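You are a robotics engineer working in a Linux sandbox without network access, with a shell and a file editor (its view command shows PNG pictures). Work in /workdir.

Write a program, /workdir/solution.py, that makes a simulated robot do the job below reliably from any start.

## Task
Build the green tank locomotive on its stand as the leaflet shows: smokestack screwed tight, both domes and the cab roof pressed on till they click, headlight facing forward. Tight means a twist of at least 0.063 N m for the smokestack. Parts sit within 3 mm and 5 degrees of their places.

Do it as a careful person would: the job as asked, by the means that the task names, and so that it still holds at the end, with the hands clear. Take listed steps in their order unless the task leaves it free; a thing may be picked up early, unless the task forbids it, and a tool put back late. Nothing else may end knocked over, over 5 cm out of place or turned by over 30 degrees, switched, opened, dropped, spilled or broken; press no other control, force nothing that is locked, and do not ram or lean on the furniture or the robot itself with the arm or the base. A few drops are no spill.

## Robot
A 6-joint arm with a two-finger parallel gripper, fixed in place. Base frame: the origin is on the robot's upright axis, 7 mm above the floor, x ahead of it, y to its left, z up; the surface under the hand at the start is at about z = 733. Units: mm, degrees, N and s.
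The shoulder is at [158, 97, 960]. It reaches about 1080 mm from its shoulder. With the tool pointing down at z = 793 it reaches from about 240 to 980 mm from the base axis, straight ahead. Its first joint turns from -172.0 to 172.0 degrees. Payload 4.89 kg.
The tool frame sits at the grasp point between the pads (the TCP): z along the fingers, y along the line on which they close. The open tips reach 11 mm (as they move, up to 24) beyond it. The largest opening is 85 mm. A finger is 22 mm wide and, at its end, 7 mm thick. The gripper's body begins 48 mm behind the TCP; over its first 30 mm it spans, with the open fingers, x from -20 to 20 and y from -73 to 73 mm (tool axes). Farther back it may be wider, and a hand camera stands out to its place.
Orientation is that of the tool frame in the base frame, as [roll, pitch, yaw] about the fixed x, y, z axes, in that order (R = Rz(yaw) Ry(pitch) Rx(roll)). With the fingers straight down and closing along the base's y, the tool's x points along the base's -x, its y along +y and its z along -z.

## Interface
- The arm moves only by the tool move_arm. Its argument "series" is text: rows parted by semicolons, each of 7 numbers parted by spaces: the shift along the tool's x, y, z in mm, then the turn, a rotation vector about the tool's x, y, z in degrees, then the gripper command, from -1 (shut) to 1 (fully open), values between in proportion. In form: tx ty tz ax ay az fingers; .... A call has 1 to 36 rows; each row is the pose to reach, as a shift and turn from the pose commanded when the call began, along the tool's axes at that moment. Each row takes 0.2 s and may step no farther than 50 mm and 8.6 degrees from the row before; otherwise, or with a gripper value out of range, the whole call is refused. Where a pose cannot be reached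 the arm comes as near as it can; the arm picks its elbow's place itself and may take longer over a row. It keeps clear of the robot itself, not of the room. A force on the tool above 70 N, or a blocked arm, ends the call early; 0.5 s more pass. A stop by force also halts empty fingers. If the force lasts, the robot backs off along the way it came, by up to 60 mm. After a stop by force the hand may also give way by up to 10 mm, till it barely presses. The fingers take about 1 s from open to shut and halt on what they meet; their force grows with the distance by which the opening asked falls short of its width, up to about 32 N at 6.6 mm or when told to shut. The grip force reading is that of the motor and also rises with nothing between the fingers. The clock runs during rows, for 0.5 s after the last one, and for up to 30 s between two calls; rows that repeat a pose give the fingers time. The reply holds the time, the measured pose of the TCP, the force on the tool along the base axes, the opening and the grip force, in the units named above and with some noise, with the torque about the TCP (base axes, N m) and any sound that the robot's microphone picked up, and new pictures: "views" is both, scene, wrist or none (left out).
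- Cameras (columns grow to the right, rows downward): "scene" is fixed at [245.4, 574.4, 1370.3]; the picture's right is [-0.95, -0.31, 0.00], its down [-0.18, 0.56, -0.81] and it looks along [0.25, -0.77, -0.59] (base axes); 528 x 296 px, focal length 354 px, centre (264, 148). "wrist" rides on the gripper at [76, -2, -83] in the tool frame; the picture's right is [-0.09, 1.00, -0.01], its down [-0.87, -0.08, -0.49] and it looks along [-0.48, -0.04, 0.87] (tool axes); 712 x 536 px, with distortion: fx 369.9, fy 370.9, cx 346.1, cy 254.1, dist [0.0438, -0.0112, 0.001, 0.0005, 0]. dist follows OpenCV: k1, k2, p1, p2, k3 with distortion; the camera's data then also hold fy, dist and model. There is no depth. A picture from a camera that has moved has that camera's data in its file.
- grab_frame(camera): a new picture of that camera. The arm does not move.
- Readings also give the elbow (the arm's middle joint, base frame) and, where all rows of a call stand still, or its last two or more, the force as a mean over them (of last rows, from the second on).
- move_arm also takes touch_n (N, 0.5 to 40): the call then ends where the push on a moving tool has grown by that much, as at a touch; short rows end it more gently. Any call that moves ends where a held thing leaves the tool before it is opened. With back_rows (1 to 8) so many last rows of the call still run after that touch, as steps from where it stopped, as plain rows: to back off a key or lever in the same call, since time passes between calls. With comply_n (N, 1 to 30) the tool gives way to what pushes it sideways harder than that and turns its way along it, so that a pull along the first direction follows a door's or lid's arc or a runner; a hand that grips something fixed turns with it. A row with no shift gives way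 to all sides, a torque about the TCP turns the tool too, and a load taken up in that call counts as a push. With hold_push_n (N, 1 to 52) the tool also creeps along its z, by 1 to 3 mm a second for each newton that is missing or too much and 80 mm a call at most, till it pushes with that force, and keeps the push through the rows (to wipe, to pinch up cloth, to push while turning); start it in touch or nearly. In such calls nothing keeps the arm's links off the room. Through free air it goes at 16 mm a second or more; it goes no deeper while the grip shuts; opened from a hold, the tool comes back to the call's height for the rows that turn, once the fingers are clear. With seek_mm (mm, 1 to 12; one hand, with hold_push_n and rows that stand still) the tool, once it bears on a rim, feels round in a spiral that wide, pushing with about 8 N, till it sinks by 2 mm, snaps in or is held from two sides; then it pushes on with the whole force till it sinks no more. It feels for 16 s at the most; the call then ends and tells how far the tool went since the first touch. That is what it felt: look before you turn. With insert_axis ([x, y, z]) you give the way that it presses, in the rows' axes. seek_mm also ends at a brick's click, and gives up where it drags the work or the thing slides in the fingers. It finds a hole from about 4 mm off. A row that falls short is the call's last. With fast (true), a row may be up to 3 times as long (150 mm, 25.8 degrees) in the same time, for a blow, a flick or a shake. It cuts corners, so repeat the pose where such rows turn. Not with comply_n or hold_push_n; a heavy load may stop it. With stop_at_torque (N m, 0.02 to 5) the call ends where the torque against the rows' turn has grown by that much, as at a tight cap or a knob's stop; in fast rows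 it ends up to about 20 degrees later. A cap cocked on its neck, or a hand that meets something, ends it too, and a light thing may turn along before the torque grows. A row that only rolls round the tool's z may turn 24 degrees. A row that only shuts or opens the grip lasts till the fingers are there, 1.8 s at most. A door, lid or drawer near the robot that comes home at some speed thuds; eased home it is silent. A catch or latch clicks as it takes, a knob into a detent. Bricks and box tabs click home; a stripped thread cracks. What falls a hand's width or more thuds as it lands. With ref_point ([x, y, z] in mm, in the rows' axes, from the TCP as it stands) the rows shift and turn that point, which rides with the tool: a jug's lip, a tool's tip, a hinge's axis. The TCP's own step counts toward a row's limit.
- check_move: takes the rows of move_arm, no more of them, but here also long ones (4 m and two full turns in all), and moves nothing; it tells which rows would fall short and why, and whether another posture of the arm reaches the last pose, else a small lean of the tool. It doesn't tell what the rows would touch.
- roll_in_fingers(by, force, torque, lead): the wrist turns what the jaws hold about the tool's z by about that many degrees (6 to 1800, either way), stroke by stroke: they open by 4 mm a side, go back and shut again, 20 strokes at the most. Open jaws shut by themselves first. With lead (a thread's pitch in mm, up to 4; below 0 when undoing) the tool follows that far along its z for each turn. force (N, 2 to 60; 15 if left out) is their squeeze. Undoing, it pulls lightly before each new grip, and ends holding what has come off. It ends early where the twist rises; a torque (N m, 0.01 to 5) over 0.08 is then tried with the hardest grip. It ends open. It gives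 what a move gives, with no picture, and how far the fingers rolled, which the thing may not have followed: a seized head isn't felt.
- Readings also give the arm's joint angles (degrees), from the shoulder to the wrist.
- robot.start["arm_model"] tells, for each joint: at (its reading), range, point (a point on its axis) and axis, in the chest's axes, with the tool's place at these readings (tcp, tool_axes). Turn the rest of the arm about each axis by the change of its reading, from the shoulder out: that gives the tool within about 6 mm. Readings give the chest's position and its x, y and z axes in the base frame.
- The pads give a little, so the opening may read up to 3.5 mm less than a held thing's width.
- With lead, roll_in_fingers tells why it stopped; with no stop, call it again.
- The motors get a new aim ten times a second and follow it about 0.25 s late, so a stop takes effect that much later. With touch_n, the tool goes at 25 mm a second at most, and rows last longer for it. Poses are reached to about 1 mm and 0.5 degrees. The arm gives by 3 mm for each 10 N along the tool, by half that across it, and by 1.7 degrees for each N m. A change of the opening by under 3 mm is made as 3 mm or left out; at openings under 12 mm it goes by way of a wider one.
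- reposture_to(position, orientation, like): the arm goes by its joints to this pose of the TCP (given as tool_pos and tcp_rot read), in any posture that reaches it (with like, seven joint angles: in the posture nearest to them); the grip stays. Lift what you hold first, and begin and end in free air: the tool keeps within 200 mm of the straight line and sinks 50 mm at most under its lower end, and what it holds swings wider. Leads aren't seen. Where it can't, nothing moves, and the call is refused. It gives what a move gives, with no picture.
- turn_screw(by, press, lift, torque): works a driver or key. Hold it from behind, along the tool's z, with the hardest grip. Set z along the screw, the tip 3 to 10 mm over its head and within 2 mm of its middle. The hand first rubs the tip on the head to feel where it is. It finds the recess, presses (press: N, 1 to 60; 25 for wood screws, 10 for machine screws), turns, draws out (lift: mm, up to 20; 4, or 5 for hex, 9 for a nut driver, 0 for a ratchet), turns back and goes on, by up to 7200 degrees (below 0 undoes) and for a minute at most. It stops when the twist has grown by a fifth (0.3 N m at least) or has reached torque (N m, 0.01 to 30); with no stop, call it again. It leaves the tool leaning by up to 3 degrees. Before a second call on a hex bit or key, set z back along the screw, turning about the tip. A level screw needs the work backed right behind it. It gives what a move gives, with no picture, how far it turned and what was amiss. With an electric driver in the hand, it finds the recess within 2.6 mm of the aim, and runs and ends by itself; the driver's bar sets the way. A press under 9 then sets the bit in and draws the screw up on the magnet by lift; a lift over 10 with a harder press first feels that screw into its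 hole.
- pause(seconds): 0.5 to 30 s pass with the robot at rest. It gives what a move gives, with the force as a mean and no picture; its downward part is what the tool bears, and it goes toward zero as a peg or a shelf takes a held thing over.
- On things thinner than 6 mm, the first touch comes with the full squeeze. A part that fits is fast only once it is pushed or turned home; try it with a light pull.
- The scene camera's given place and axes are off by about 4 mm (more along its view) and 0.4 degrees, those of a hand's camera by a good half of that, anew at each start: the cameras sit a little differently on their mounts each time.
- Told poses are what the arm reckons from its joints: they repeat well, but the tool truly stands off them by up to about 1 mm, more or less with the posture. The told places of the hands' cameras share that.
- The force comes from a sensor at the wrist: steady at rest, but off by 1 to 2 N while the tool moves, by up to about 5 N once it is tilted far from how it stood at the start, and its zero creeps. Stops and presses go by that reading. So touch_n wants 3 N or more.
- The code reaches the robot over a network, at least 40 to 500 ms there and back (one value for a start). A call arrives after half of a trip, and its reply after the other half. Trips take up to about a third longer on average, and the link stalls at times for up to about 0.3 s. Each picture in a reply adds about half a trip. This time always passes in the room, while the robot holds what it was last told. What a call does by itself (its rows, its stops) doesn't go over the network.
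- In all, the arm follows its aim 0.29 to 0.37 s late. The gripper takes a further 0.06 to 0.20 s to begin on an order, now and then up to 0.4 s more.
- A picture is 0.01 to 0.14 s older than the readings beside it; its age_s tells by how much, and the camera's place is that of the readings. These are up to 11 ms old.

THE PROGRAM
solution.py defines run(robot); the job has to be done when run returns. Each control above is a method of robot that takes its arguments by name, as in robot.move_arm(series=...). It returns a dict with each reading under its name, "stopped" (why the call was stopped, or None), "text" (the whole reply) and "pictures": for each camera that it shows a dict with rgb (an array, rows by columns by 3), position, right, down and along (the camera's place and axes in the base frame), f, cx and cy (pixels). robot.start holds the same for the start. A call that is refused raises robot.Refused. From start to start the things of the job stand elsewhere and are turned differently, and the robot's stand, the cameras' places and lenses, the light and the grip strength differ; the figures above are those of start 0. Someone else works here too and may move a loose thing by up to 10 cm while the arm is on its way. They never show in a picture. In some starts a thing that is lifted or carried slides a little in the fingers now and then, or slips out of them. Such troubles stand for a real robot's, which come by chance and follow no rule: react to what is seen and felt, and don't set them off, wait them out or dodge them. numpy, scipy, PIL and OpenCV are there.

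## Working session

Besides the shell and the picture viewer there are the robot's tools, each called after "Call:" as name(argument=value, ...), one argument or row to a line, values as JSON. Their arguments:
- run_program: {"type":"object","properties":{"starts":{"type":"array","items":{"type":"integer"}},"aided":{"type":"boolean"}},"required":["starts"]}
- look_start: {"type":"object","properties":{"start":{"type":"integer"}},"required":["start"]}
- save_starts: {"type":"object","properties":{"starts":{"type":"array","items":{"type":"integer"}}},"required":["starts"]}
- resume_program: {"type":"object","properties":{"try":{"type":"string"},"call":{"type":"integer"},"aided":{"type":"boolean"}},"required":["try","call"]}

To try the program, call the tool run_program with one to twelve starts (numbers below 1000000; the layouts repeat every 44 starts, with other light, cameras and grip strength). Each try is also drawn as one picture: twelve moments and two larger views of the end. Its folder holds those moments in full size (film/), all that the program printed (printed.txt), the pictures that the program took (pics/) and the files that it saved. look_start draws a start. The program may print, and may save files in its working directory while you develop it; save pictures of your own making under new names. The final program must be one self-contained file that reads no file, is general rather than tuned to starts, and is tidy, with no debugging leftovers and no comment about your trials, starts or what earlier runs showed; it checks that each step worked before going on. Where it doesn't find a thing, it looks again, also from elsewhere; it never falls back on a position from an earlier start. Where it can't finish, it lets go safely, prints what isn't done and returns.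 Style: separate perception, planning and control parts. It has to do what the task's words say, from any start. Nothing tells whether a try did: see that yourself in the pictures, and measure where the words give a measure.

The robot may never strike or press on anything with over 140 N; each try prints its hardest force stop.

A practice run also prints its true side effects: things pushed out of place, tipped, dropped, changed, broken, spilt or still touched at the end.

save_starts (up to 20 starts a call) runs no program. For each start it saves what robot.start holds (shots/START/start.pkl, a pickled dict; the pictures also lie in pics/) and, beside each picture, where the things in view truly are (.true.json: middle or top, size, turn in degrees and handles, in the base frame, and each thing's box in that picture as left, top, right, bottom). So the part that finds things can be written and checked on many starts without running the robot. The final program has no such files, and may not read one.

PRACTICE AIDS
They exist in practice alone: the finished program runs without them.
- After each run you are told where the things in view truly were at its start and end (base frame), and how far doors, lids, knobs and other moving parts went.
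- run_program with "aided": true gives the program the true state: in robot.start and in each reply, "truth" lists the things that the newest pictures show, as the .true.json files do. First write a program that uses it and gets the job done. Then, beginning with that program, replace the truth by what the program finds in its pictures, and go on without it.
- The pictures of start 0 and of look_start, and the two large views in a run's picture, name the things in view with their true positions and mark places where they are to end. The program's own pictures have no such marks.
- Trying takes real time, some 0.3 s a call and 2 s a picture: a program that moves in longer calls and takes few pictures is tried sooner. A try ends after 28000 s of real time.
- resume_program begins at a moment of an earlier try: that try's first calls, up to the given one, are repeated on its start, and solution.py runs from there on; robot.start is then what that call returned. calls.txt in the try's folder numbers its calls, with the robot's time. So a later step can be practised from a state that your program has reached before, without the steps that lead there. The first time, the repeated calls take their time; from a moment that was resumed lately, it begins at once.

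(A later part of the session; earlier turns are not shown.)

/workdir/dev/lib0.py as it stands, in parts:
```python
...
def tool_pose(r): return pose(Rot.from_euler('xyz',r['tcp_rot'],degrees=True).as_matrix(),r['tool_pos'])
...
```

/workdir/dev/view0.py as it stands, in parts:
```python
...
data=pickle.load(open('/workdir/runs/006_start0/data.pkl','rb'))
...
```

View /workdir/tmp/p0.jpg

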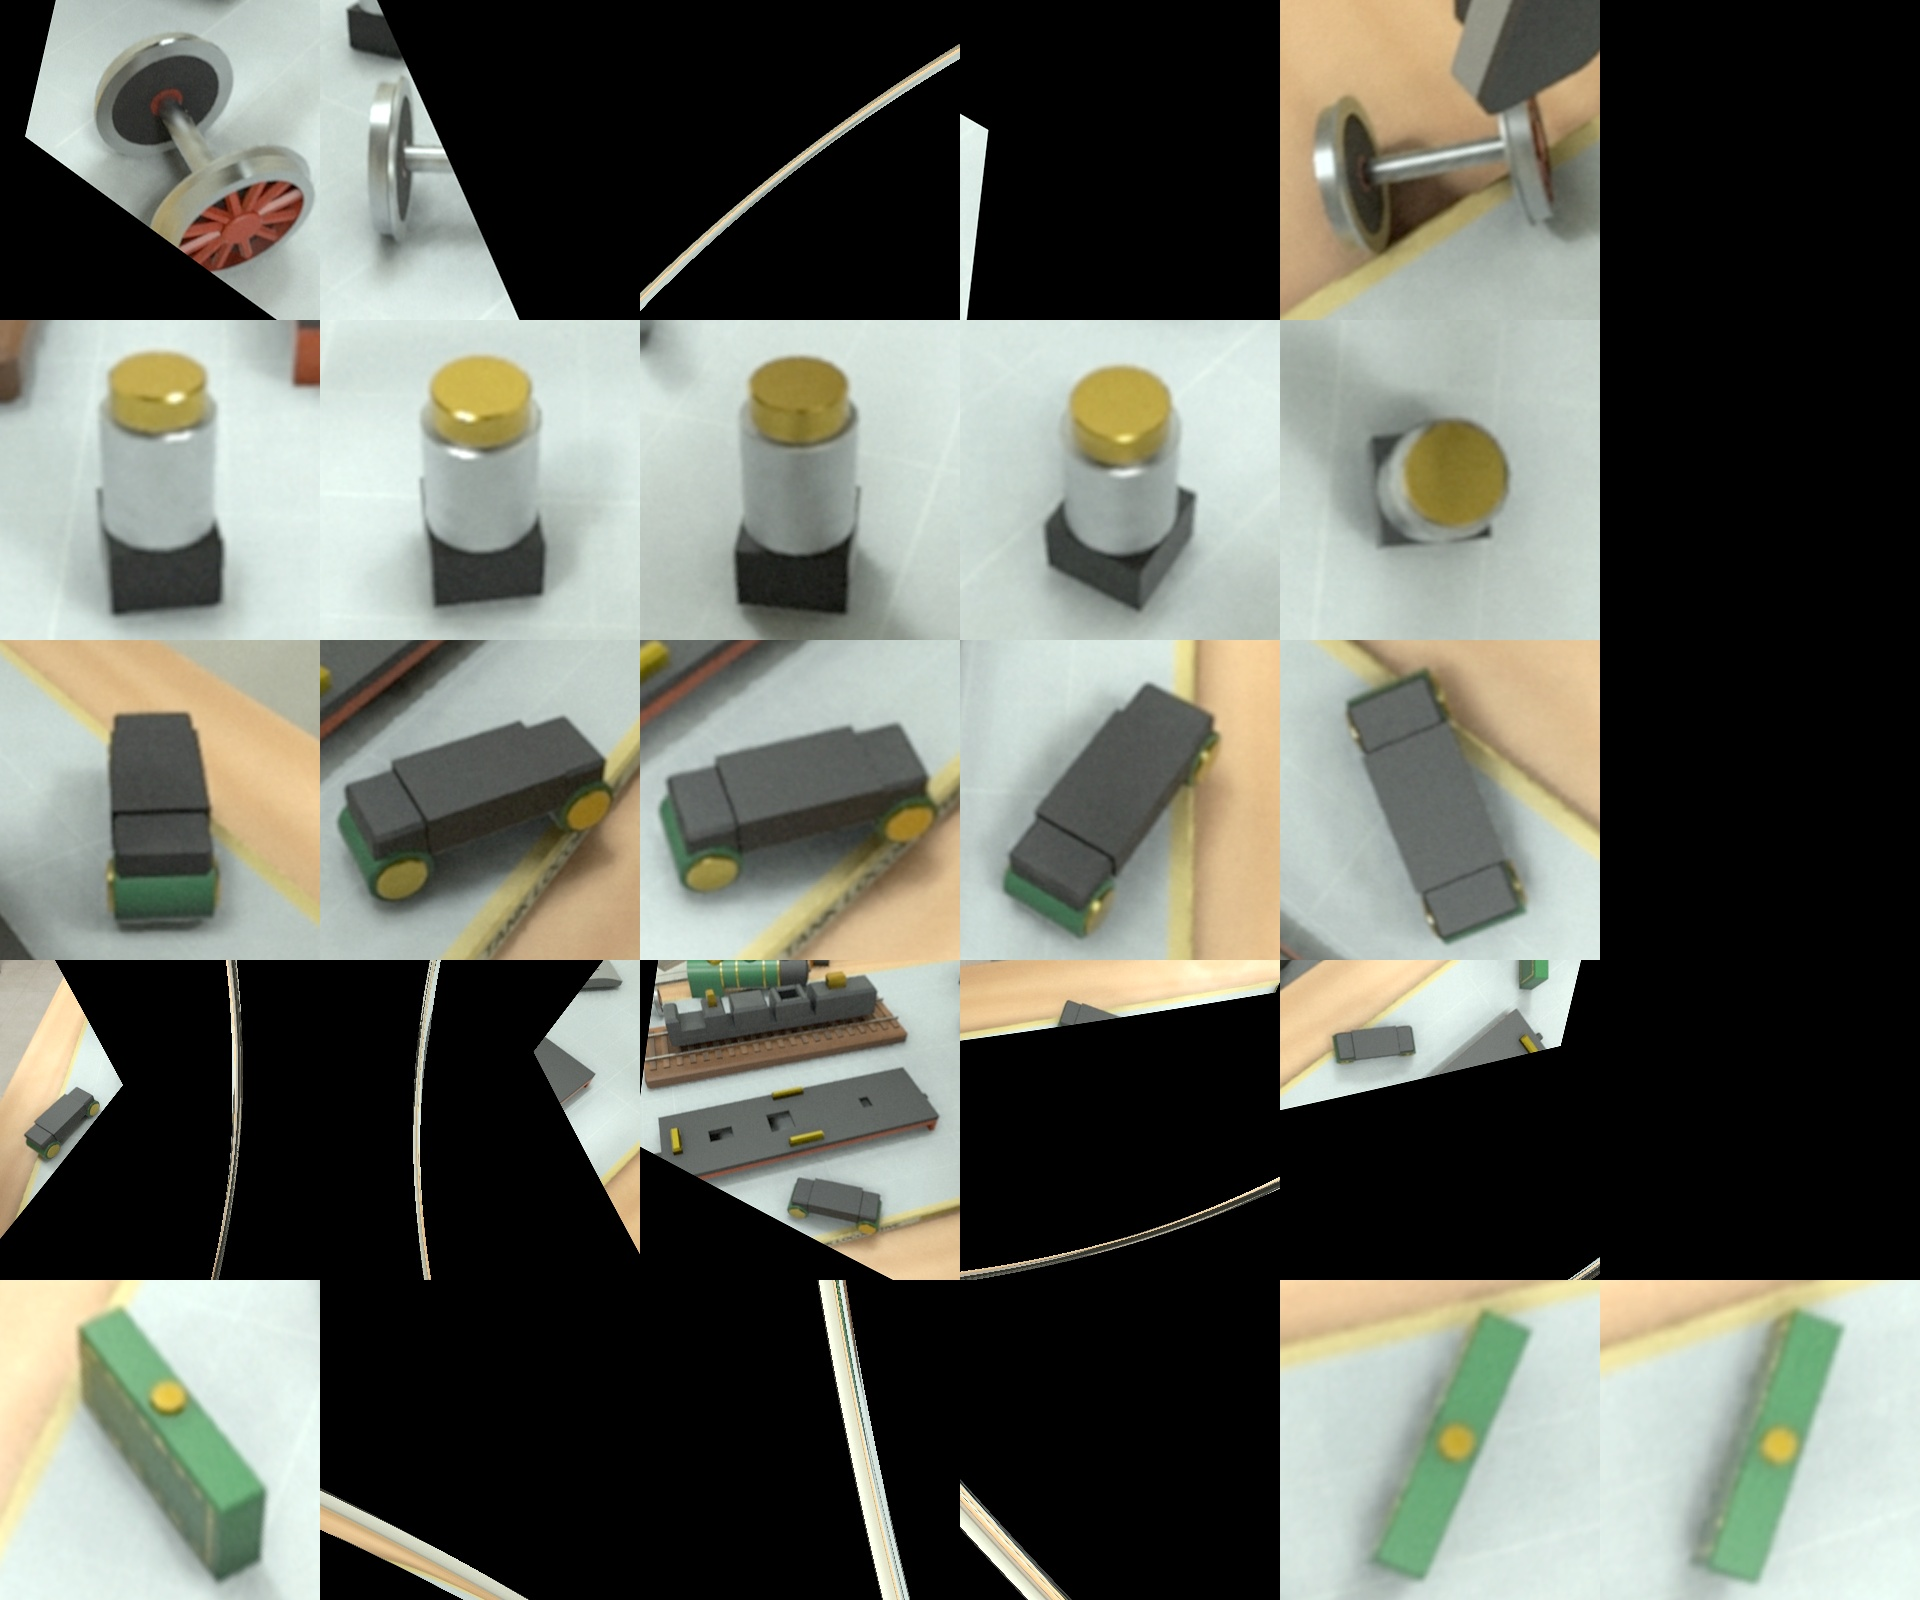

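View /workdir/tmp/p1.jpg

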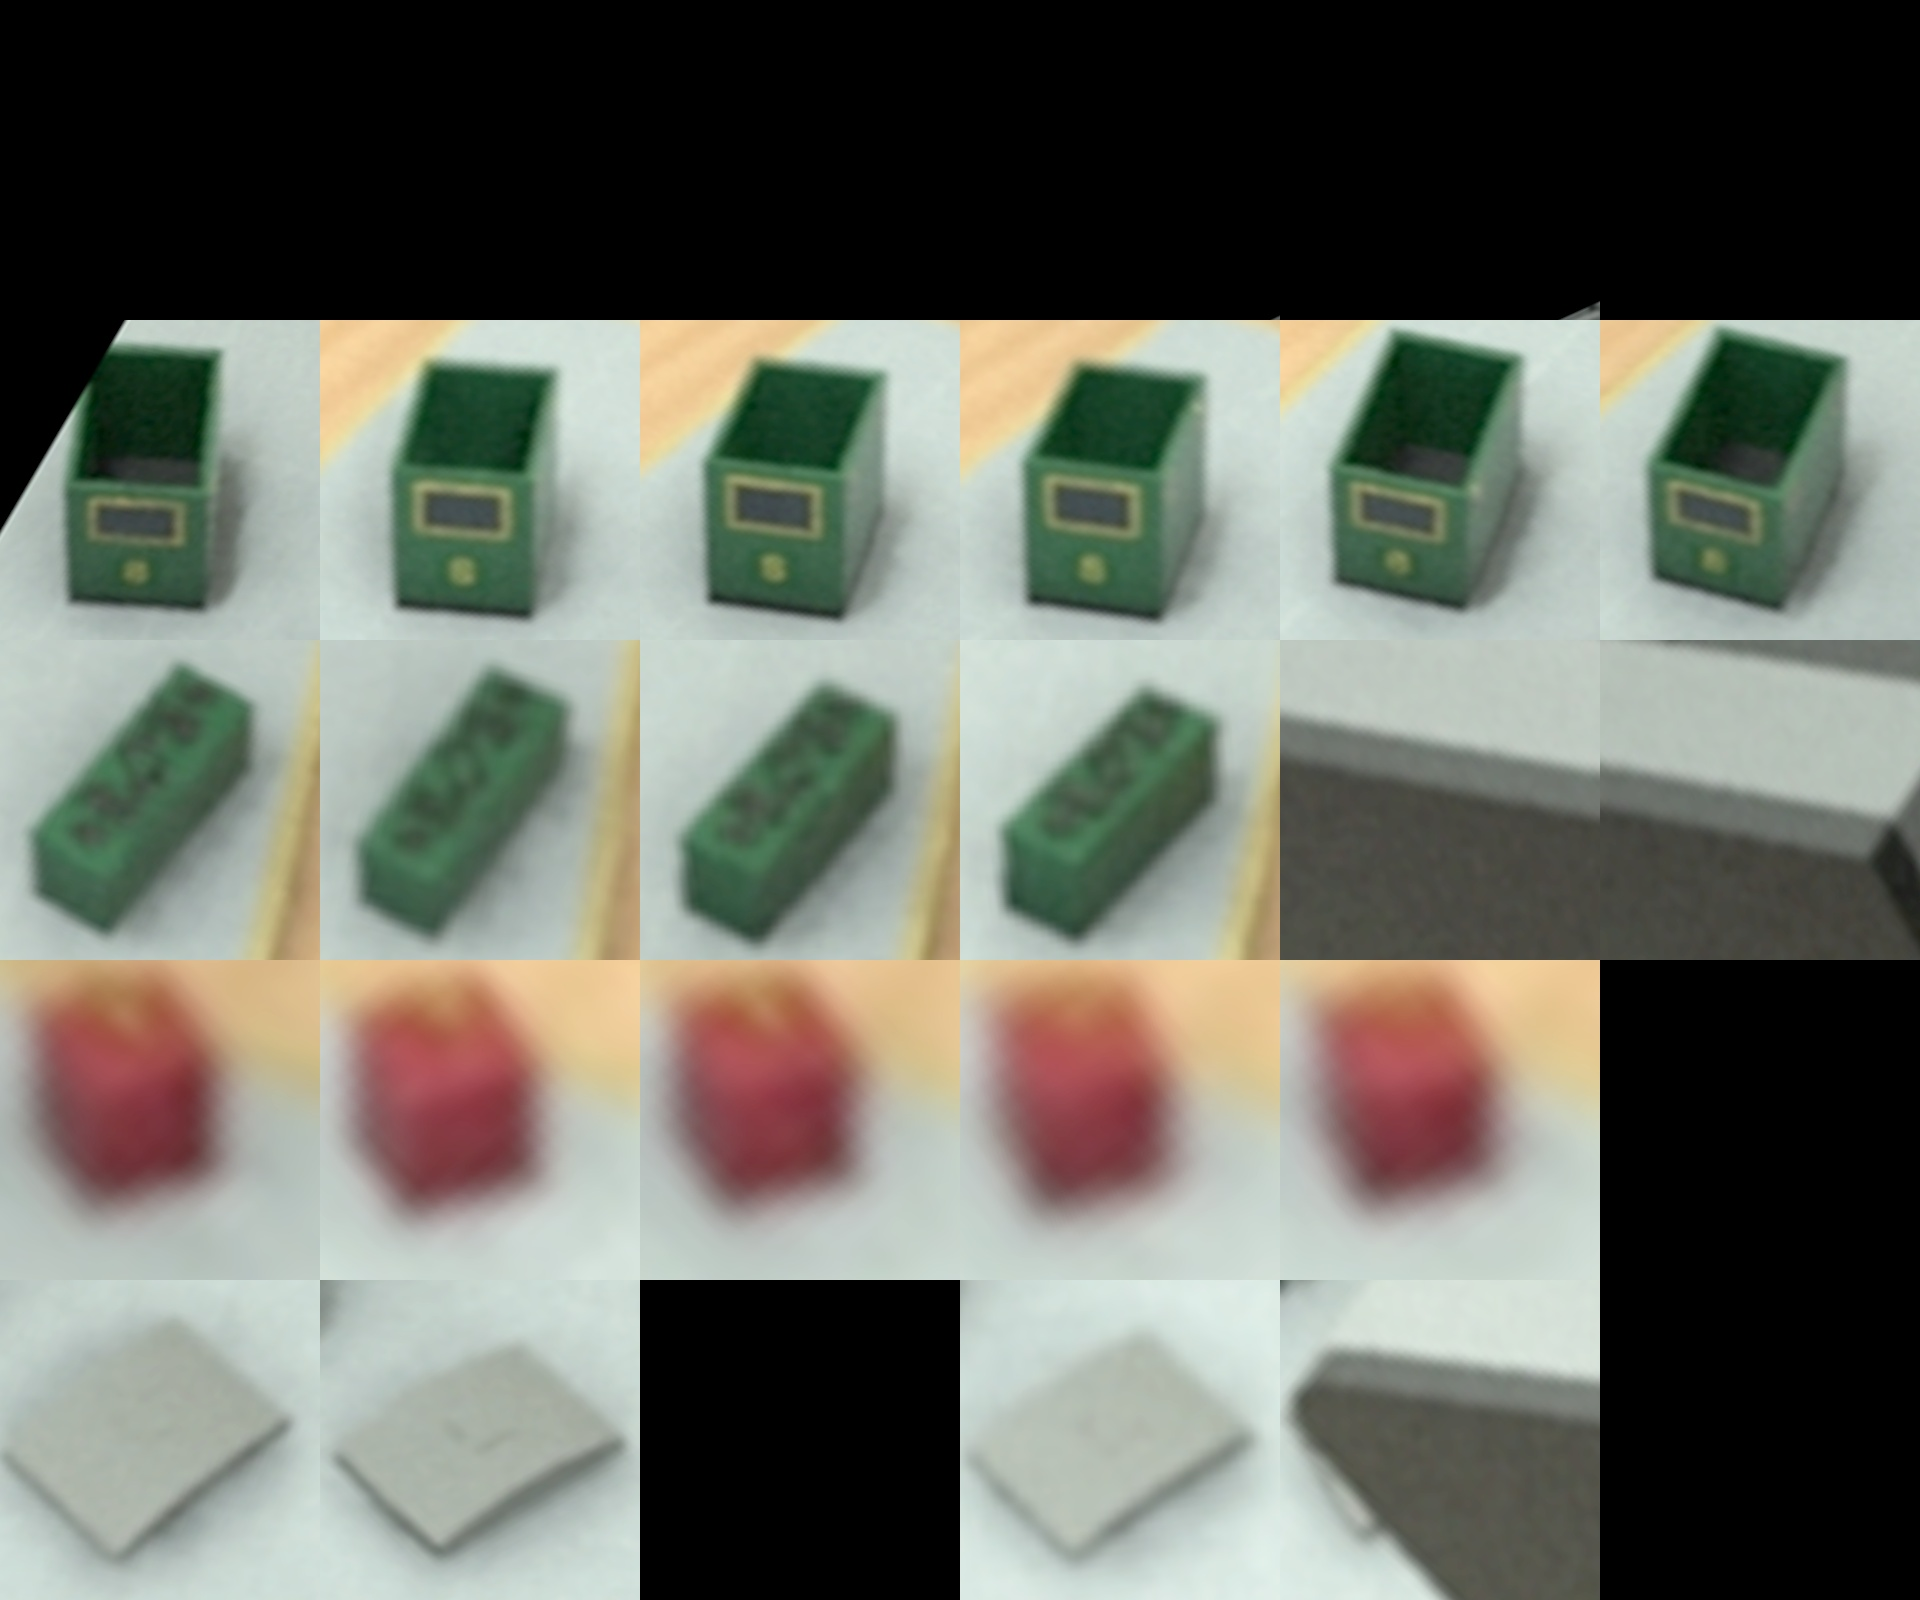

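View /workdir/tmp/p2.jpg

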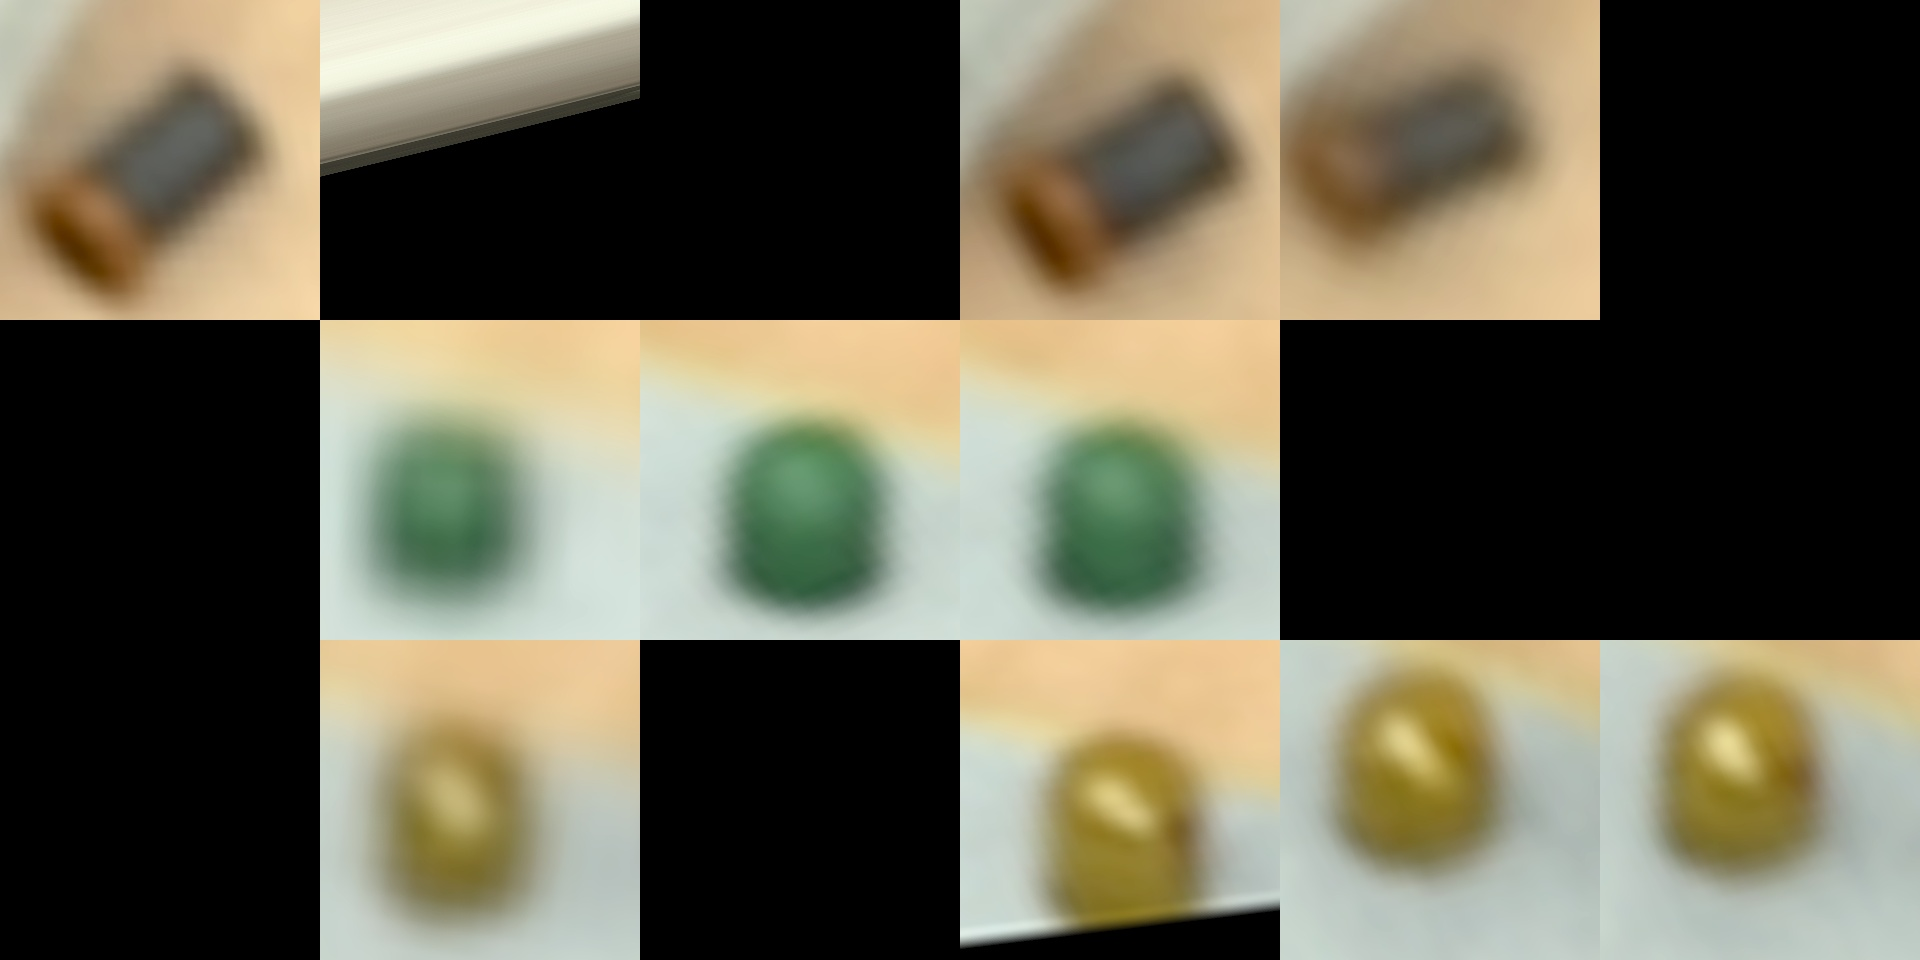

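```bash
cd /workdir && python3 - <<'E'
import sys; sys.path.insert(0,'dev')
from view0 import *
for i,d in enumerate(data[:34]):
    r=d['r']; T=tool_pose(r); D=np.linalg.inv(d['cmd'])@T
    extra=[l for l in r['text'].split('\n') if l.split(':')[0] not in ('time_s','tool_pos','tcp_rot','ft_force','ft_torque','width','finger_force','joint angles','elbow','chest position','chest axes','truth',"joints allow a turn about the tool's z of")]
    print(i,d['name'][:6],r['time_s'],D[:3,3].round(1),Rot.from_matrix(D[:3,:3]).as_rotvec(degrees=True).round(1),np.round(r['joint angles']).astype(int),extra)
print([k for k in data[3]['r']])
E
sed -n 36,48p runs/006_start0/calls.txt | tr '\n' '|'; grep -v "move_arm$" runs/006_start0/calls.txt | head
```

```text
0 stand 4.9 [0.2 0.5 0.2] [0.3 0.1 0.2] [-29  22   0 104 116  93 -18] []
1 stand 9.1 [ 0.5 -0.4  0.3] [0.3 0.1 0.2] [-24  26   0 105 121  92 -12] []
2 stand 13.4 [ 0.3  0.  -0.2] [0.3 0.1 0.2] [-34  26   0 104 121  94 -22] []
3 stand 18.4 [ 0.   0.  -0.1] [ 0.  -0.  -0.1] [-46  22   0 141 193  71 -30] []
4 stand 22.8 [ 0.5 -0.4  0. ] [ 0.  -0.  -0.1] [-32  23   0 142 198  78 -18] []
5 stand 27.1 [-3.5 13.8 14.8] [-0.   4.1  0.1] [-46  28   0 154 223  66 -26] []
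6 stand 32.2 [-14.2  -0.5  18.7] [-3.   2.8  0.9] [-39  17   0 123 142  73 -73] []
7 stand 37.2 [ -8.5 -15.   16.2] [-4.   0.1  1.2] [ -38   21    0  111  120   74 -119] []
8 stand 41.7 [-15.3 -14.8  10.5] [-4.3 -0.2 -0.7] [ -22   19    0  114  131  100 -102] []
9 stand 49.9 [ 3.4 19.9 12.5] [ 2.7  2.9 -1. ] [-24  19   0 125 157 101  29] []
10 stand 54.8 [17.  14.2  7.5] [ 4.  -0.2 -1.4] [-20  23   0 114 136 111  79] []
11 stand 59.4 [11.1 14.9 15.3] [4.2 0.  1. ] [-37  21   0 110 122  83  63] []
12 stand 64.5 [20.7 -0.4 12.8] [ 2.7 -3.2 -0. ] [-31  18   0 114 128  92 119] []
13 stand 69.5 [ 15.3 -13.8  11.3] [ 0.1 -4.3 -0.3] [-31  17   0 116 128  92 159] []
14 red dr 75.6 [13.  11.8 -3.7] [ 3.5  0.  -2.1] [ 19  28   0 110 118 116 122] []
15 red dr 81.9 [-7.7 12.8 10. ] [-0.1  4.2 -0.2] [ 12  24   0 139 189 100  19] []
16 red dr 88.0 [ -9.5 -11.6   9.9] [-3.6 -0.2  2.2] [ -8  19   0 133 148  58 -89] []
17 red dr 93.0 [-16.1   0.4   9.9] [-2.9  2.9  0.8] [  2  16   0 135 163  78 -32] []
18 red dr 98.1 [-13.8  12.9   6.4] [-0.1  4.2  0. ] [  4  27   0 106 119  87  13] []
19 can mo 104.3 [14.3 14.7  1.5] [ 3.7  0.5 -2.2] [  3  24   0 119 136 121  95] []
20 can mo 110.4 [-7.8 11.6 14.7] [-0.4  4.   0.4] [-16  19   0 145 191  82 -13] []
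21 can mo 116.5 [ -5.3 -14.2  13.3] [-3.5 -0.9  2.2] [ -28   20    0  122  122   63 -120] []
22 can mo 125.0 [ 1.4 17.9  9.4] [ 2.3  3.5 -1.1] [ -7  18   0 130 160 102  37] []
23 can mo 130.1 [ 9.4 13.5 11.5] [4.1 0.7 0.7] [-24  18   0 122 132  82  66] []
24 cylind 135.4 [15.2  3.2 -9.7] [ 3.1 -2.3 -1.9] [-17  13   0 131 126 119 119] []
25 cylind 141.2 [-10.9   7.7   5.3] [13.   3.2 15.5] [-26  10   0 158 191 109  31] []
26 cylind 144.7 [-39.3  24.8 -36.3] [58.   5.  93.4] [-26 -12   0 159 170 109  31] ["out of reach, approached as far as the arm can: row 1 (row 1: the arm would meet the robot's body; short by 30.0 mm and 0.0 degrees)"]
27 cylind 149.7 [  1.1   3.5 -54.9] [ 40.7   3.6 102.1] [-27  -8   0 144 135 111  79] []
28 cylind 154.8 [110.1 -62.6 -36.4] [-14.3   0.3 109.1] [-63 -27   0 151 121  83  89] []
29 runnin 160.3 [ -96.4 -106.2   -1.2] [60.7 -3.8 91.9] [-48   7   0 122  95 101 167] []
30 runnin 166.5 [ 50.4 -50.3 -93.4] [61.9  2.6 91.2] [-28  -4   0 143 132 123  94] []
31 runnin 171.8 [-52.4 104.3 -86.3] [ 68.4   5.  113.2] [-42 -36   0 159 151  98   8] ["out of reach, approached as far as the arm can: row 1 (row 1: the arm would meet the robot's body; short by 30.0 mm and 0.0 degrees)"]
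32 runnin 180.2 [  13.8  -97.5 -112.3] [ 49.5  -2.  122.6] [-40  -7   0 127  99 102 150] []
33 runnin 184.9 [  65.7 -129.6  -90.1] [ -5.7 -15.5 112.1] [-46 -25   0 138 108  96 168] []
['stopped', 'text', 'time_s', 'tool_pos', 'tcp_rot', 'ft_force', 'ft_torque', 'width', 'finger_force', 'joint angles', 'elbow', "joints allow a turn about the tool's z of", 'chest position', 'chest axes', 'truth', 'pictures']
36 57.9 s move_arm|37 59.4 s move_arm|38 60.8 s move_arm|39 63.0 s move_arm|40 64.5 s move_arm|41 65.9 s move_arm|42 68.0 s move_arm|43 69.5 s move_arm|44 70.8 s move_arm|45 74.1 s move_arm|46 75.6 s move_arm|47 77.0 s move_arm|48 80.4 s move_arm|
```

```bash
cd /workdir && mkdir -p src
cat > src/10_geometry.py <<'E'
# ======================================================================================
# Geometry: poses and bodies made of convex solids (mm, degrees)
# ======================================================================================

X, Y, Z = np.eye(3)


def unit(v):
    v = np.asarray(v, float)
    return v / np.maximum(np.linalg.norm(v, axis=-1, keepdims=True), 1e-12)


def turn(axis, degrees):
    """Rotation matrix about a unit axis."""
    return cv2.Rodrigues(np.radians(np.asarray(axis, float) * degrees))[0]


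def turn_vector(rotation):
    return Rotation.from_matrix(rotation).as_rotvec(degrees=True)


def pose(rotation=None, position=(0, 0, 0)):
    result = np.eye(4)
    if rotation is not None:
        result[:3, :3] = rotation
    result[:3, 3] = position
    return result


def shift(x=0.0, y=0.0, z=0.0):
    return pose(None, (x, y, z))


def inverse(frame):
    return pose(frame[:3, :3].T, -frame[:3, :3].T @ frame[:3, 3])


def carry(frame, points):
    """Points of a frame, in the coordinates that the frame is given in."""
    return np.asarray(points) @ frame[:3, :3].T + frame[:3, 3]


def angle_between(a, b):
    return float(np.degrees(np.arccos(np.clip(unit(a) @ unit(b), -1, 1))))


def swing(a, b):
    """The least rotation that takes direction a to direction b."""
    axis = np.cross(a, b)
    if np.linalg.norm(axis) < 1e-9:
        axis = np.cross(a, X if abs(unit(a)[0]) < 0.9 else Y)
    return turn(unit(axis), angle_between(a, b))


def gap(a, b):
    """Distance and angle between two poses."""
    cosine = (np.trace(a[:3, :3].T @ b[:3, :3]) - 1) / 2
    return (float(np.linalg.norm(a[:3, 3] - b[:3, 3])),
            float(np.degrees(np.arccos(np.clip(cosine, -1, 1)))))


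def wrap(degrees):
    return (degrees + 180.0) % 360.0 - 180.0


def heading(v):
    return math.degrees(math.atan2(v[1], v[0]))
E
cat > src/00_head.py <<'E'
"""Build the tank locomotive on its stand, step by step as the leaflet shows."""

import itertools
import math
from dataclasses import dataclass, field
from functools import cached_property

import cv2
import numpy as np
from scipy.spatial import ConvexHull
from scipy.spatial.transform import Rotation
E
cat > src/50_kinematics.py <<'E'
# ======================================================================================
# Planning: the arm's kinematics
# ======================================================================================

class Kinematics:
    """Closed-form inverse kinematics for the elbow-up posture, from the robot's arm model."""

    def __init__(self, start):
        model = start["arm_model"]
        point, axis = np.array(model["point"]), np.array(model["axis"])
        side, tcp = axis[1], np.array(model["tcp"])

        def planar(v):
            return float(np.linalg.norm(v - (v @ side) * side))

        self.origin = point[0] + start["chest position"]
        self.upper, self.fore = planar(point[3] - point[1]), planar(point[4] - point[3])
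        self.offset = float((point[5] - point[0]) @ side)
        self.fore_offset = float((point[4] - point[0]) @ side)
        self.link = abs(float((tcp - point[5]) @ axis[5]))
        self.hand = float((tcp - point[5]) @ axis[6])
        self.low, self.high = np.array(model["range"]).T

    def wrist_axes(self, position, along):
        """Wrist centre, first joint, the arm plane's normal and the last link's direction."""
        centre = position - self.hand * along
        x, y = (centre - self.origin)[:2]
        first = math.atan2(y, x) - math.asin(min(1.0, self.offset / max(math.hypot(x, y), 1.0)))
        side = np.array([-math.sin(first), math.cos(first), 0.0])
        link = np.array([-along[2] * side[1], along[2] * side[0],
                         along[0] * side[1] - along[1] * side[0]])
        return centre, first, side, link / max(math.sqrt(link @ link), 1e-9)

    def solve(self, tool):
        """Joint angles and the centres of the wrist's housings; None if out of reach."""
        along = tool[:3, 2]
        centre, first, side, link = self.wrist_axes(tool[:3, 3], along)
        out = np.array([side[1], -side[0], 0.0])
        knuckle = centre - self.link * link
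        u, z = (knuckle - self.origin) @ out, knuckle[2] - self.origin[2]
        cosine = (u * u + z * z - self.upper ** 2 - self.fore ** 2) / (2 * self.upper * self.fore)
        if abs(cosine) >= 1:
            return None
        elbow = math.acos(cosine)
        shoulder = math.atan2(u, z) - math.atan2(self.fore * math.sin(elbow),
                                                 self.upper + self.fore * cosine)
        pitch = math.atan2(-link[2], link @ out)
        joints = np.degrees([first, shoulder, 0.0, elbow, shoulder + elbow - pitch,
                             math.acos(along @ side),
                             math.atan2(tool[:3, 1] @ link, -tool[:3, 0] @ link)])
        forearm_end = knuckle - (self.offset - self.fore_offset) * side
        return joints, np.array([centre, knuckle, forearm_end])

    def roll(self, tool):
        """The last joint's angle at a pose."""
        link = self.wrist_axes(tool[:3, 3], tool[:3, 2])[3]
        return math.degrees(math.atan2(tool[:3, 1] @ link, -tool[:3, 0] @ link))

    def reaches(self, tool, spare=5.0):
        """Whether a pose lies well within the joints' ranges, away from stretch and fold."""
        solution = self.solve(tool)
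        if solution is None:
            return False
        joints = solution[0]
        moving = self.high > self.low
        inside = (joints > self.low + spare) & (joints < self.high - spare)
        return bool(inside[moving].all() and joints[3] > 12 and 25 < joints[5] < 155)

    def between(self, a, b, share):
        """A pose on the straight way from a to b that keeps the last joint within its range."""
        position = a[:3, 3] + share * (b[:3, 3] - a[:3, 3])
        along = unit(a[:3, 2] + share * (b[:3, 2] - a[:3, 2]))
        roll = self.roll(a) + share * (self.roll(b) - self.roll(a))
        x = turn(along, roll) @ -self.wrist_axes(position, along)[3]
        return pose(np.column_stack([x, np.cross(along, x), along]), position)
E
cat > dev/findboard.py <<'E'
import pickle,json
exec(open('/workdir/src/00_head.py').read()+open('/workdir/src/10_geometry.py').read()+open('/workdir/src/50_kinematics.py').read())
def cam_pose(p): return pose(np.array([p['right'],p['down'],p['along']]).T,p['position'])
def tool_pose(r): return pose(Rotation.from_euler('xyz',r['tcp_rot'],degrees=True).as_matrix(),r['tool_pos'])
def rough_board(pics,z=748):
    cell=6.
    xs,ys=np.arange(-350,1300,cell),np.arange(-1200,900,cell)
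    G=np.stack([*np.meshgrid(xs,ys),np.full((len(ys),len(xs)),z)],-1)
    wood=np.zeros(G.shape[:2],np.float32); mat=wood.copy()
    for p in pics:
        K=np.array([[p['f'],0,p['cx']],[0,p.get('fy',p['f']),p['cy']],[0,0,1]])
        im=cv2.undistort(p['rgb'],K,np.array(p.get('dist',np.zeros(5))))
        Q=carry(inverse(cam_pose(p)),G); Q[...,2]=np.maximum(Q[...,2],1); uv=(Q@K.T); uv=(uv[...,:2]/uv[...,2:]).astype(np.float32)
        o=cv2.remap(cv2.GaussianBlur(im,(0,0),1),uv[...,0],uv[...,1],cv2.INTER_LINEAR).astype(np.float32)
        warm=np.log((o[...,0]+o[...,1])/2+5)-np.log(o[...,2]+5); lum=o.mean(-1)
        w=np.clip((warm-0.25)/0.15,0,1)*(lum>40)
        ref=np.median(lum[w>0.5]) if (w>0.5).any() else 100
        wood=np.maximum(wood,w); mat=np.maximum(mat,np.clip((0.25-warm)/0.15,0,1)*np.clip((lum/ref-0.6)/0.3,0,1))
    best=(-9,)
    g=np.arange(-80,81)*cell; gx,gy=np.meshgrid(g,g)
    for a in np.arange(0,180,3.):
        c,s=np.cos(np.radians(a)),np.sin(np.radians(a))
        d=np.maximum(abs(gx*c+gy*s)-385,abs(-gx*s+gy*c)-149)
        ins=(d<0).astype(np.float32); ring=((d>0)&(d<45)).astype(np.float32)
        sc=cv2.filter2D(mat-wood,-1,ins/ins.sum()-ring/ring.sum(),borderType=cv2.BORDER_CONSTANT)
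        i,j=np.unravel_index(sc.argmax(),sc.shape)
        if sc[i,j]>best[0]: best=(sc[i,j],a,G[i,j])
    sc,a,c=best
    T=pose(turn(Z,a),c)
    if T[:2,1]@c[:2]>0: T=T@pose(turn(Z,180))
    return T,sc
if __name__=='__main__':
  for s in range(32):
    d=pickle.load(open(f'/workdir/shots/{s}/start.pkl','rb'))
    T,sc=rough_board(d['pictures'].values())
    t=json.load(open(f'/workdir/shots/{s}/pics/000_scene.true.json'))['things']
    P=carry(inverse(T),np.array([o['centre'] for o in t]))
    k=Kinematics(d); e=np.abs(k.solve(tool_pose(d))[0]-d['joint angles']).max()
    rr=np.linalg.norm(np.array([o['centre'] for o in t])[:,:2]-[60,0],axis=1)
    print(s,round(float(sc),2),T[:2,3],round(heading(T[:3,0])),'ext',P.min(0)[:2].round(),P.max(0)[:2].round(),'r',rr.min().round(),rr.max().round(),'ik',e.round(1),[(o['centre'],o['yaw']+180) for o in t if 'kit' in o['name']])
E
python3 dev/findboard.py
```

```text
0 1.53 [ 502. -132.] 78 ext [-381. -152.] [305. 130.] r 332.0 669.0 ik 0.1 []
1 1.61 [ 628. -318.] 54 ext [-399. -154.] [336. 166.] r 525.0 825.0 ik 0.1 []
2 1.37 [ 598. -378.] 48 ext [-285. -129.] [348. 154.] r 507.0 791.0 ik 0.0 []
3 1.53 [ 550. -282.] 54 ext [-401. -120.] [329. 171.] r 393.0 722.0 ik 0.0 []
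4 1.36 [ 562. -396.] 51 ext [-321. -134.] [309. 153.] r 487.0 794.0 ik 0.1 [([544.0, -409.0, 746.0], 50.0)]
5 1.22 [ 454. -246.] 60 ext [-395. -166.] [314. 155.] r 325.0 687.0 ik 0.1 []
6 1.64 [ 520. -450.] 48 ext [-330. -161.] [332. 172.] r 519.0 833.0 ik 0.1 []
7 1.26 [ 610. -264.] 57 ext [-395. -146.] [306. 131.] r 474.0 804.0 ik 0.0 []
8 1.56 [ 394. -390.] 33 ext [-346. -179.] [362. 169.] r 341.0 774.0 ik 0.1 []
9 1.64 [ 574. -336.] 48 ext [-342. -168.] [367. 137.] r 483.0 799.0 ik 0.1 []
10 1.49 [ 388. -462.] 42 ext [-351. -137.] [355. 160.] r 404.0 744.0 ik 0.1 [([388.0, -468.0, 745.0], 43.0)]
11 1.5 [ 508. -432.] 45 ext [-349. -139.] [345. 161.] r 470.0 811.0 ik 0.1 [([509.0, -432.0, 747.0], 46.0)]
12 1.52 [ 496. -468.] 33 ext [-395. -177.] [370. 158.] r 482.0 863.0 ik 0.1 [([500.0, -470.0, 742.0], 35.0)]
13 1.56 [532. -60.] 75 ext [-347. -134.] [345. 147.] r 345.0 647.0 ik 0.1 []
14 1.18 [ 346. -522.] 30 ext [-378. -163.] [368. 158.] r 441.0 809.0 ik 0.0 []
15 1.26 [ 502. -432.] 51 ext [-349. -150.] [361. 142.] r 483.0 803.0 ik 0.1 []
16 1.55 [ 454. -258.] 48 ext [-380. -284.] [352. 131.] r 347.0 811.0 ik 0.1 []
17 1.63 [ 622. -336.] 54 ext [-381. -143.] [341. 149.] r 504.0 835.0 ik 0.1 []
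18 1.36 [ 508. -474.] 42 ext [-337. -169.] [340. 178.] r 474.0 895.0 ik 0.1 []
19 1.48 [496. -72.] 90 ext [-342. -180.] [335. 151.] r 340.0 670.0 ik 0.1 []
20 1.54 [ 424. -402.] 36 ext [-357. -136.] [326. 141.] r 441.0 748.0 ik 0.1 []
21 1.41 [ 478. -360.] 54 ext [-410. -121.] [363. 135.] r 428.0 748.0 ik 0.1 []
22 1.59 [ 508. -504.] 33 ext [-350. -125.] [359. 165.] r 537.0 800.0 ik 0.1 []
23 1.33 [ 508. -360.] 45 ext [-409. -130.] [327. 153.] r 425.0 726.0 ik 0.1 []
24 1.39 [ 532. -390.] 48 ext [-398. -149.] [344. 127.] r 487.0 816.0 ik 0.1 []
25 1.33 [ 424. -306.] 51 ext [-406. -130.] [336. 165.] r 351.0 640.0 ik 0.0 []
26 1.59 [ 496. -324.] 57 ext [-392. -163.] [344. 159.] r 383.0 754.0 ik 0.1 [([501.0, -309.0, 747.0], 56.0)]
27 0.84 [ 430. -324.] 51 ext [-381.  -94.] [348. 176.] r 327.0 672.0 ik 0.1 [([418.0, -321.0, 756.0], 50.0)]
28 1.41 [ 538. -294.] 54 ext [-376. -135.] [365. 147.] r 456.0 786.0 ik 0.1 [([537.0, -293.0, 743.0], 55.0)]
29 1.4 [ 574. -342.] 60 ext [-403. -137.] [327. 175.] r 464.0 842.0 ik 0.0 []
30 1.24 [ 406. -312.] 48 ext [-399. -148.] [323. 148.] r 321.0 643.0 ik 0.1 []
31 1.22 [ 544. -402.] 48 ext [-349. -137.] [376. 138.] r 525.0 807.0 ik 0.1 []
```

```bash
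cd /workdir && cat > src/70_control.py <<'E'
# ======================================================================================
# Control: moving the arm and the fingers
# ======================================================================================

class Setback(Exception):
    """A step did not work out; the job takes a new look and tries again."""


def tool_pose(reading):
    rotation = Rotation.from_euler("xyz", reading["tcp_rot"], degrees=True)
    return pose(rotation.as_matrix(), reading["tool_pos"])


class Arm:
    """Turns poses into rows for the robot and keeps its newest readings."""

    ROW_MM, ROW_DEGREES, ROWS = 42.0, 7.6, 36

    def __init__(self, robot):
        self.robot = robot
        self.kinematics = Kinematics(robot.start)
        self.opening = FULL_OPENING
        self.reading = robot.start

    @property
    def tool(self):
        return tool_pose(self.reading)

    @property
    def width(self):
        return self.reading["width"]

    @property
    def force(self):
        return np.array(self.reading["ft_force"])

    def series(self, poses):
        """Rows from the measured pose, so that each move makes up for the last one's error."""
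        back = inverse(self.tool)
        grip = float(np.clip(2 * self.opening / FULL_OPENING - 1, -1, 1))
        steps = [back @ target for target in poses]
        return ";".join(" ".join(f"{v:.3f}" for v in (*s[:3, 3], *turn_vector(s[:3, :3]), grip))
                        for s in steps)

    def send(self, poses, **options):
        self.reading = self.robot.move_arm(series=self.series(poses), **options)
        return self.reading

    def leg(self, a, b, pace=1.0, settle=True):
        """Rows from a to b, slowing down at the end if the tool is to come to rest there."""
        fine = [self.kinematics.between(a, b, share) for share in np.linspace(0, 1, 9)]
        steps = np.array([gap(p, q) for p, q in zip(fine, fine[1:])]).max(axis=0) * 8
        rows = max(steps[0] / self.ROW_MM, steps[1] / self.ROW_DEGREES) / pace
        weights = np.ones(max(1, math.ceil(rows)))
        if settle and rows * pace > 0.3:
            weights = np.append(np.ones(max(1, math.ceil(rows - 0.5))), [0.4, 0.1])
        return [self.kinematics.between(a, b, s) for s in np.cumsum(weights) / weights.sum()]

    def rows(self, waypoints, pace=1.0):
        stops = [self.tool, *waypoints]
        return [row for a, b in zip(stops, stops[1:]) for row in self.leg(a, b, pace, b is stops[-1])]

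    def can_follow(self, waypoints):
        """Ask the robot whether it would reach every pose on the way."""
        rows = self.rows(waypoints)
        rows = rows[::-1][::math.ceil(len(rows) / self.ROWS)][::-1]
        try:
            reply = self.robot.check_move(series=self.series(rows))
        except self.robot.Refused:
            return False
        self.checked = reply
        return "short" not in reply["text"]

    def follow(self, waypoints, pace=1.0, opening=None, look=False, **options):
        """Move through free air; a stop or a pose out of reach is a setback."""
        if opening is not None:
            self.opening = opening
        rows = self.rows(waypoints, pace) + [waypoints[-1]]
        while rows:
            count = len(rows) if len(rows) <= self.ROWS else min(self.ROWS - 1, len(rows) - 5)
            batch, rows = rows[:count], rows[count:]
            views = "wrist" if look and not rows else "none"
            reply = self.send(batch + batch[-1:] * bool(rows), views=views, **options)
            distance, angle = gap(self.tool, batch[-1])
            if reply["stopped"] or distance > 6 or angle > 2:
                raise Setback(f"the arm fell short of its aim: {reply['stopped']}")
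            if rows:
                rows = self.leg(self.tool, rows[0], settle=False) + rows[1:]
        return self.reading
E
cat > dev/collect.py <<'E'
import pickle,time,sys
FULL_OPENING=85.
DOWN=np.diag([-1.,1,-1])
exec(open('/workdir/dev/findboard.py').read().split('\n',2)[2].split("if __name__")[0])
PTS=np.array([(sx*11,sy*50,12) for sx in(-1,1) for sy in (-1,1)]+[(sx*20,sy*75,-35) for sx in(-1,1) for sy in (-1,1)]+[(sx*50,sy*50,-150) for sx in(-1,1) for sy in (-1,1)]+[(sx*70,sy*70,-260) for sx in(-1,1) for sy in (-1,1)]+[(105,sy*30,-70) for sy in (-1,1)],float)
def run(robot):
    log=open('log.txt','w'); t0=time.time()
    a=Arm(robot); TC=inverse(a.tool)@cam_pose(robot.start['pictures']['wrist'])
    B,_=rough_board(robot.start['pictures'].values())
    z0=np.median([o['foot_top_z'][0] for o in robot.start['truth']]); B[2,3]=z0
    byaw=heading(-B[:3,1]); n=B[:3,:3]@[0,0.89,0.456]; bl=carry(B,[0,-170,-9])
    def view_pose(target,dist,yaw,tilt,px):
        R=turn(Z,yaw)@DOWN@turn(Y,-tilt)
        return pose(R,np.asarray(target)-R@TC[:3,:3]@unit([px[0],px[1],1])*dist-R@TC[:3,3])
    def ok(T,zmin):
        P=carry(T,PTS)
        return a.kinematics.reaches(T) and ((P-bl)@n).min()>5 and P[:,2].min()>zmin and carry(inverse(B),P)[:,0].min()>-520
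    data=[]; things={}
    def go(name,T,zmin):
        if all(ok(a.kinematics.between(a.tool,T,s),zmin-3) for s in np.linspace(0.1,0.9,9)): way=[T]
        else: way=[shift(*(n*50+Z*30))@a.tool,shift(*(n*50+Z*30))@T,T]
        t=time.time(); good=a.can_follow(way); print(name,round(time.time()-t,2),a.checked,file=log,flush=True)
        if not good: return False
        try: r=a.follow(way,look=True)
        except Setback as e:
            print(e,a.reading['text'],file=log); return False
        print(gap(a.tool,T),r['joint angles'],file=log,flush=True)
        for o in r['truth']:
            if 'wheel' not in o['name'] and 'side' not in o['name']: things[o['name']]=o
        data.append(dict(name=name,r=r,cmd=T,target=st.get('o'))); return True
    def shot(name,c,d,yaw,tilt,px=(0,-0.2),zmin=62):
        for dd in range(d,d+71,10):
            T=view_pose(c,dd,yaw,tilt,px)
            if ok(T,z0+zmin): return go(name,T,z0+zmin)
    st={}
    for y,xs in ((80,(330,110,-110,-330)),(-80,(-330,-110,110,330))):
        for x in xs:
            for dy in (0,-40,-80):
                if go('survey',pose(turn(Z,byaw)@DOWN,carry(B,[x,y+dy,220])),z0+100): break
    c=carry(B,[0,-49,30]); ax=B[:3,0]
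    full=robot.start['pictures']['wrist']['f']>393 and robot.start['pictures']['wrist']['f']<394 or robot.start['tool_pos'][0]==441.3
    L=[(0,-10,200,0),(0,-10,160,55),(0,-10,160,-55),(0,35,140,-50),(0,35,140,50),(45,20,170,0),(90,30,170,0),(90,-10,190,0),(-45,20,170,0),(-90,30,170,0),(-90,-10,190,0),(-140,0,190,0),(-180,0,190,0)]
    for yaw,tilt,d,off in L if full else [L[i] for i in (0,3,4,6,9,12)]:
        shot('stand',c+ax*off,d,yaw+byaw,tilt,zmin=68)
    todo=[o for o in robot.start['truth'] if 'wheel' in o['name'] or 'side' in o['name']]+[o for k,o in things.items() if 'locomotive' not in k]
    todo.sort(key=lambda o:-(np.array(o['centre'])@ax))
    for o in todo:
        o=things.get(o['name'],o); st['o']=o; c=np.array(o['centre'])
        base=heading(c-[60,0,0])-15
        if full:
            ys=[y for y in np.arange(-8,8)*90+o['yaw']+15 if abs(y-base)<165]
            d=int(95+max(o['size'])*0.3); far=np.linalg.norm((c-carry(B,[0,-49,30]))[:2])>190
            for y in ys: shot(o['name'],c,d,y,38,zmin=52 if far else 62) or shot(o['name'],c,d,y,15)
            shot(o['name'],c,d+20,byaw,-10,px=(0,-0.35))
        else:
            for y in (-50,40): shot(o['name'],c,int(140+max(o['size'])*0.2),byaw+y,12,px=(0,-0.1)) or shot(o['name'],c,160,byaw+y*2,0,px=(0,-0.1))
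    if full:
        cam=robot.start['pictures']['scene']; a.follow([shift(*(n*50+Z*60))@a.tool])
        a.follow([pose(turn(Z,byaw)@DOWN,carry(B,[250,30,150]))])
        for w in (85,70,55,40,25,12,0):
            a.opening=w; r=a.send([a.tool]*2,views='wrist'); data.append(dict(name='hand',r=r,w=w))
    pickle.dump(dict(data=data,B=B,start=robot.start),open('data.pkl','wb'))
    print(len(data),time.time()-t0)
E
cat src/00_head.py src/10_geometry.py src/50_kinematics.py src/70_control.py dev/collect.py > solution.py
```

```text
(no output)
```

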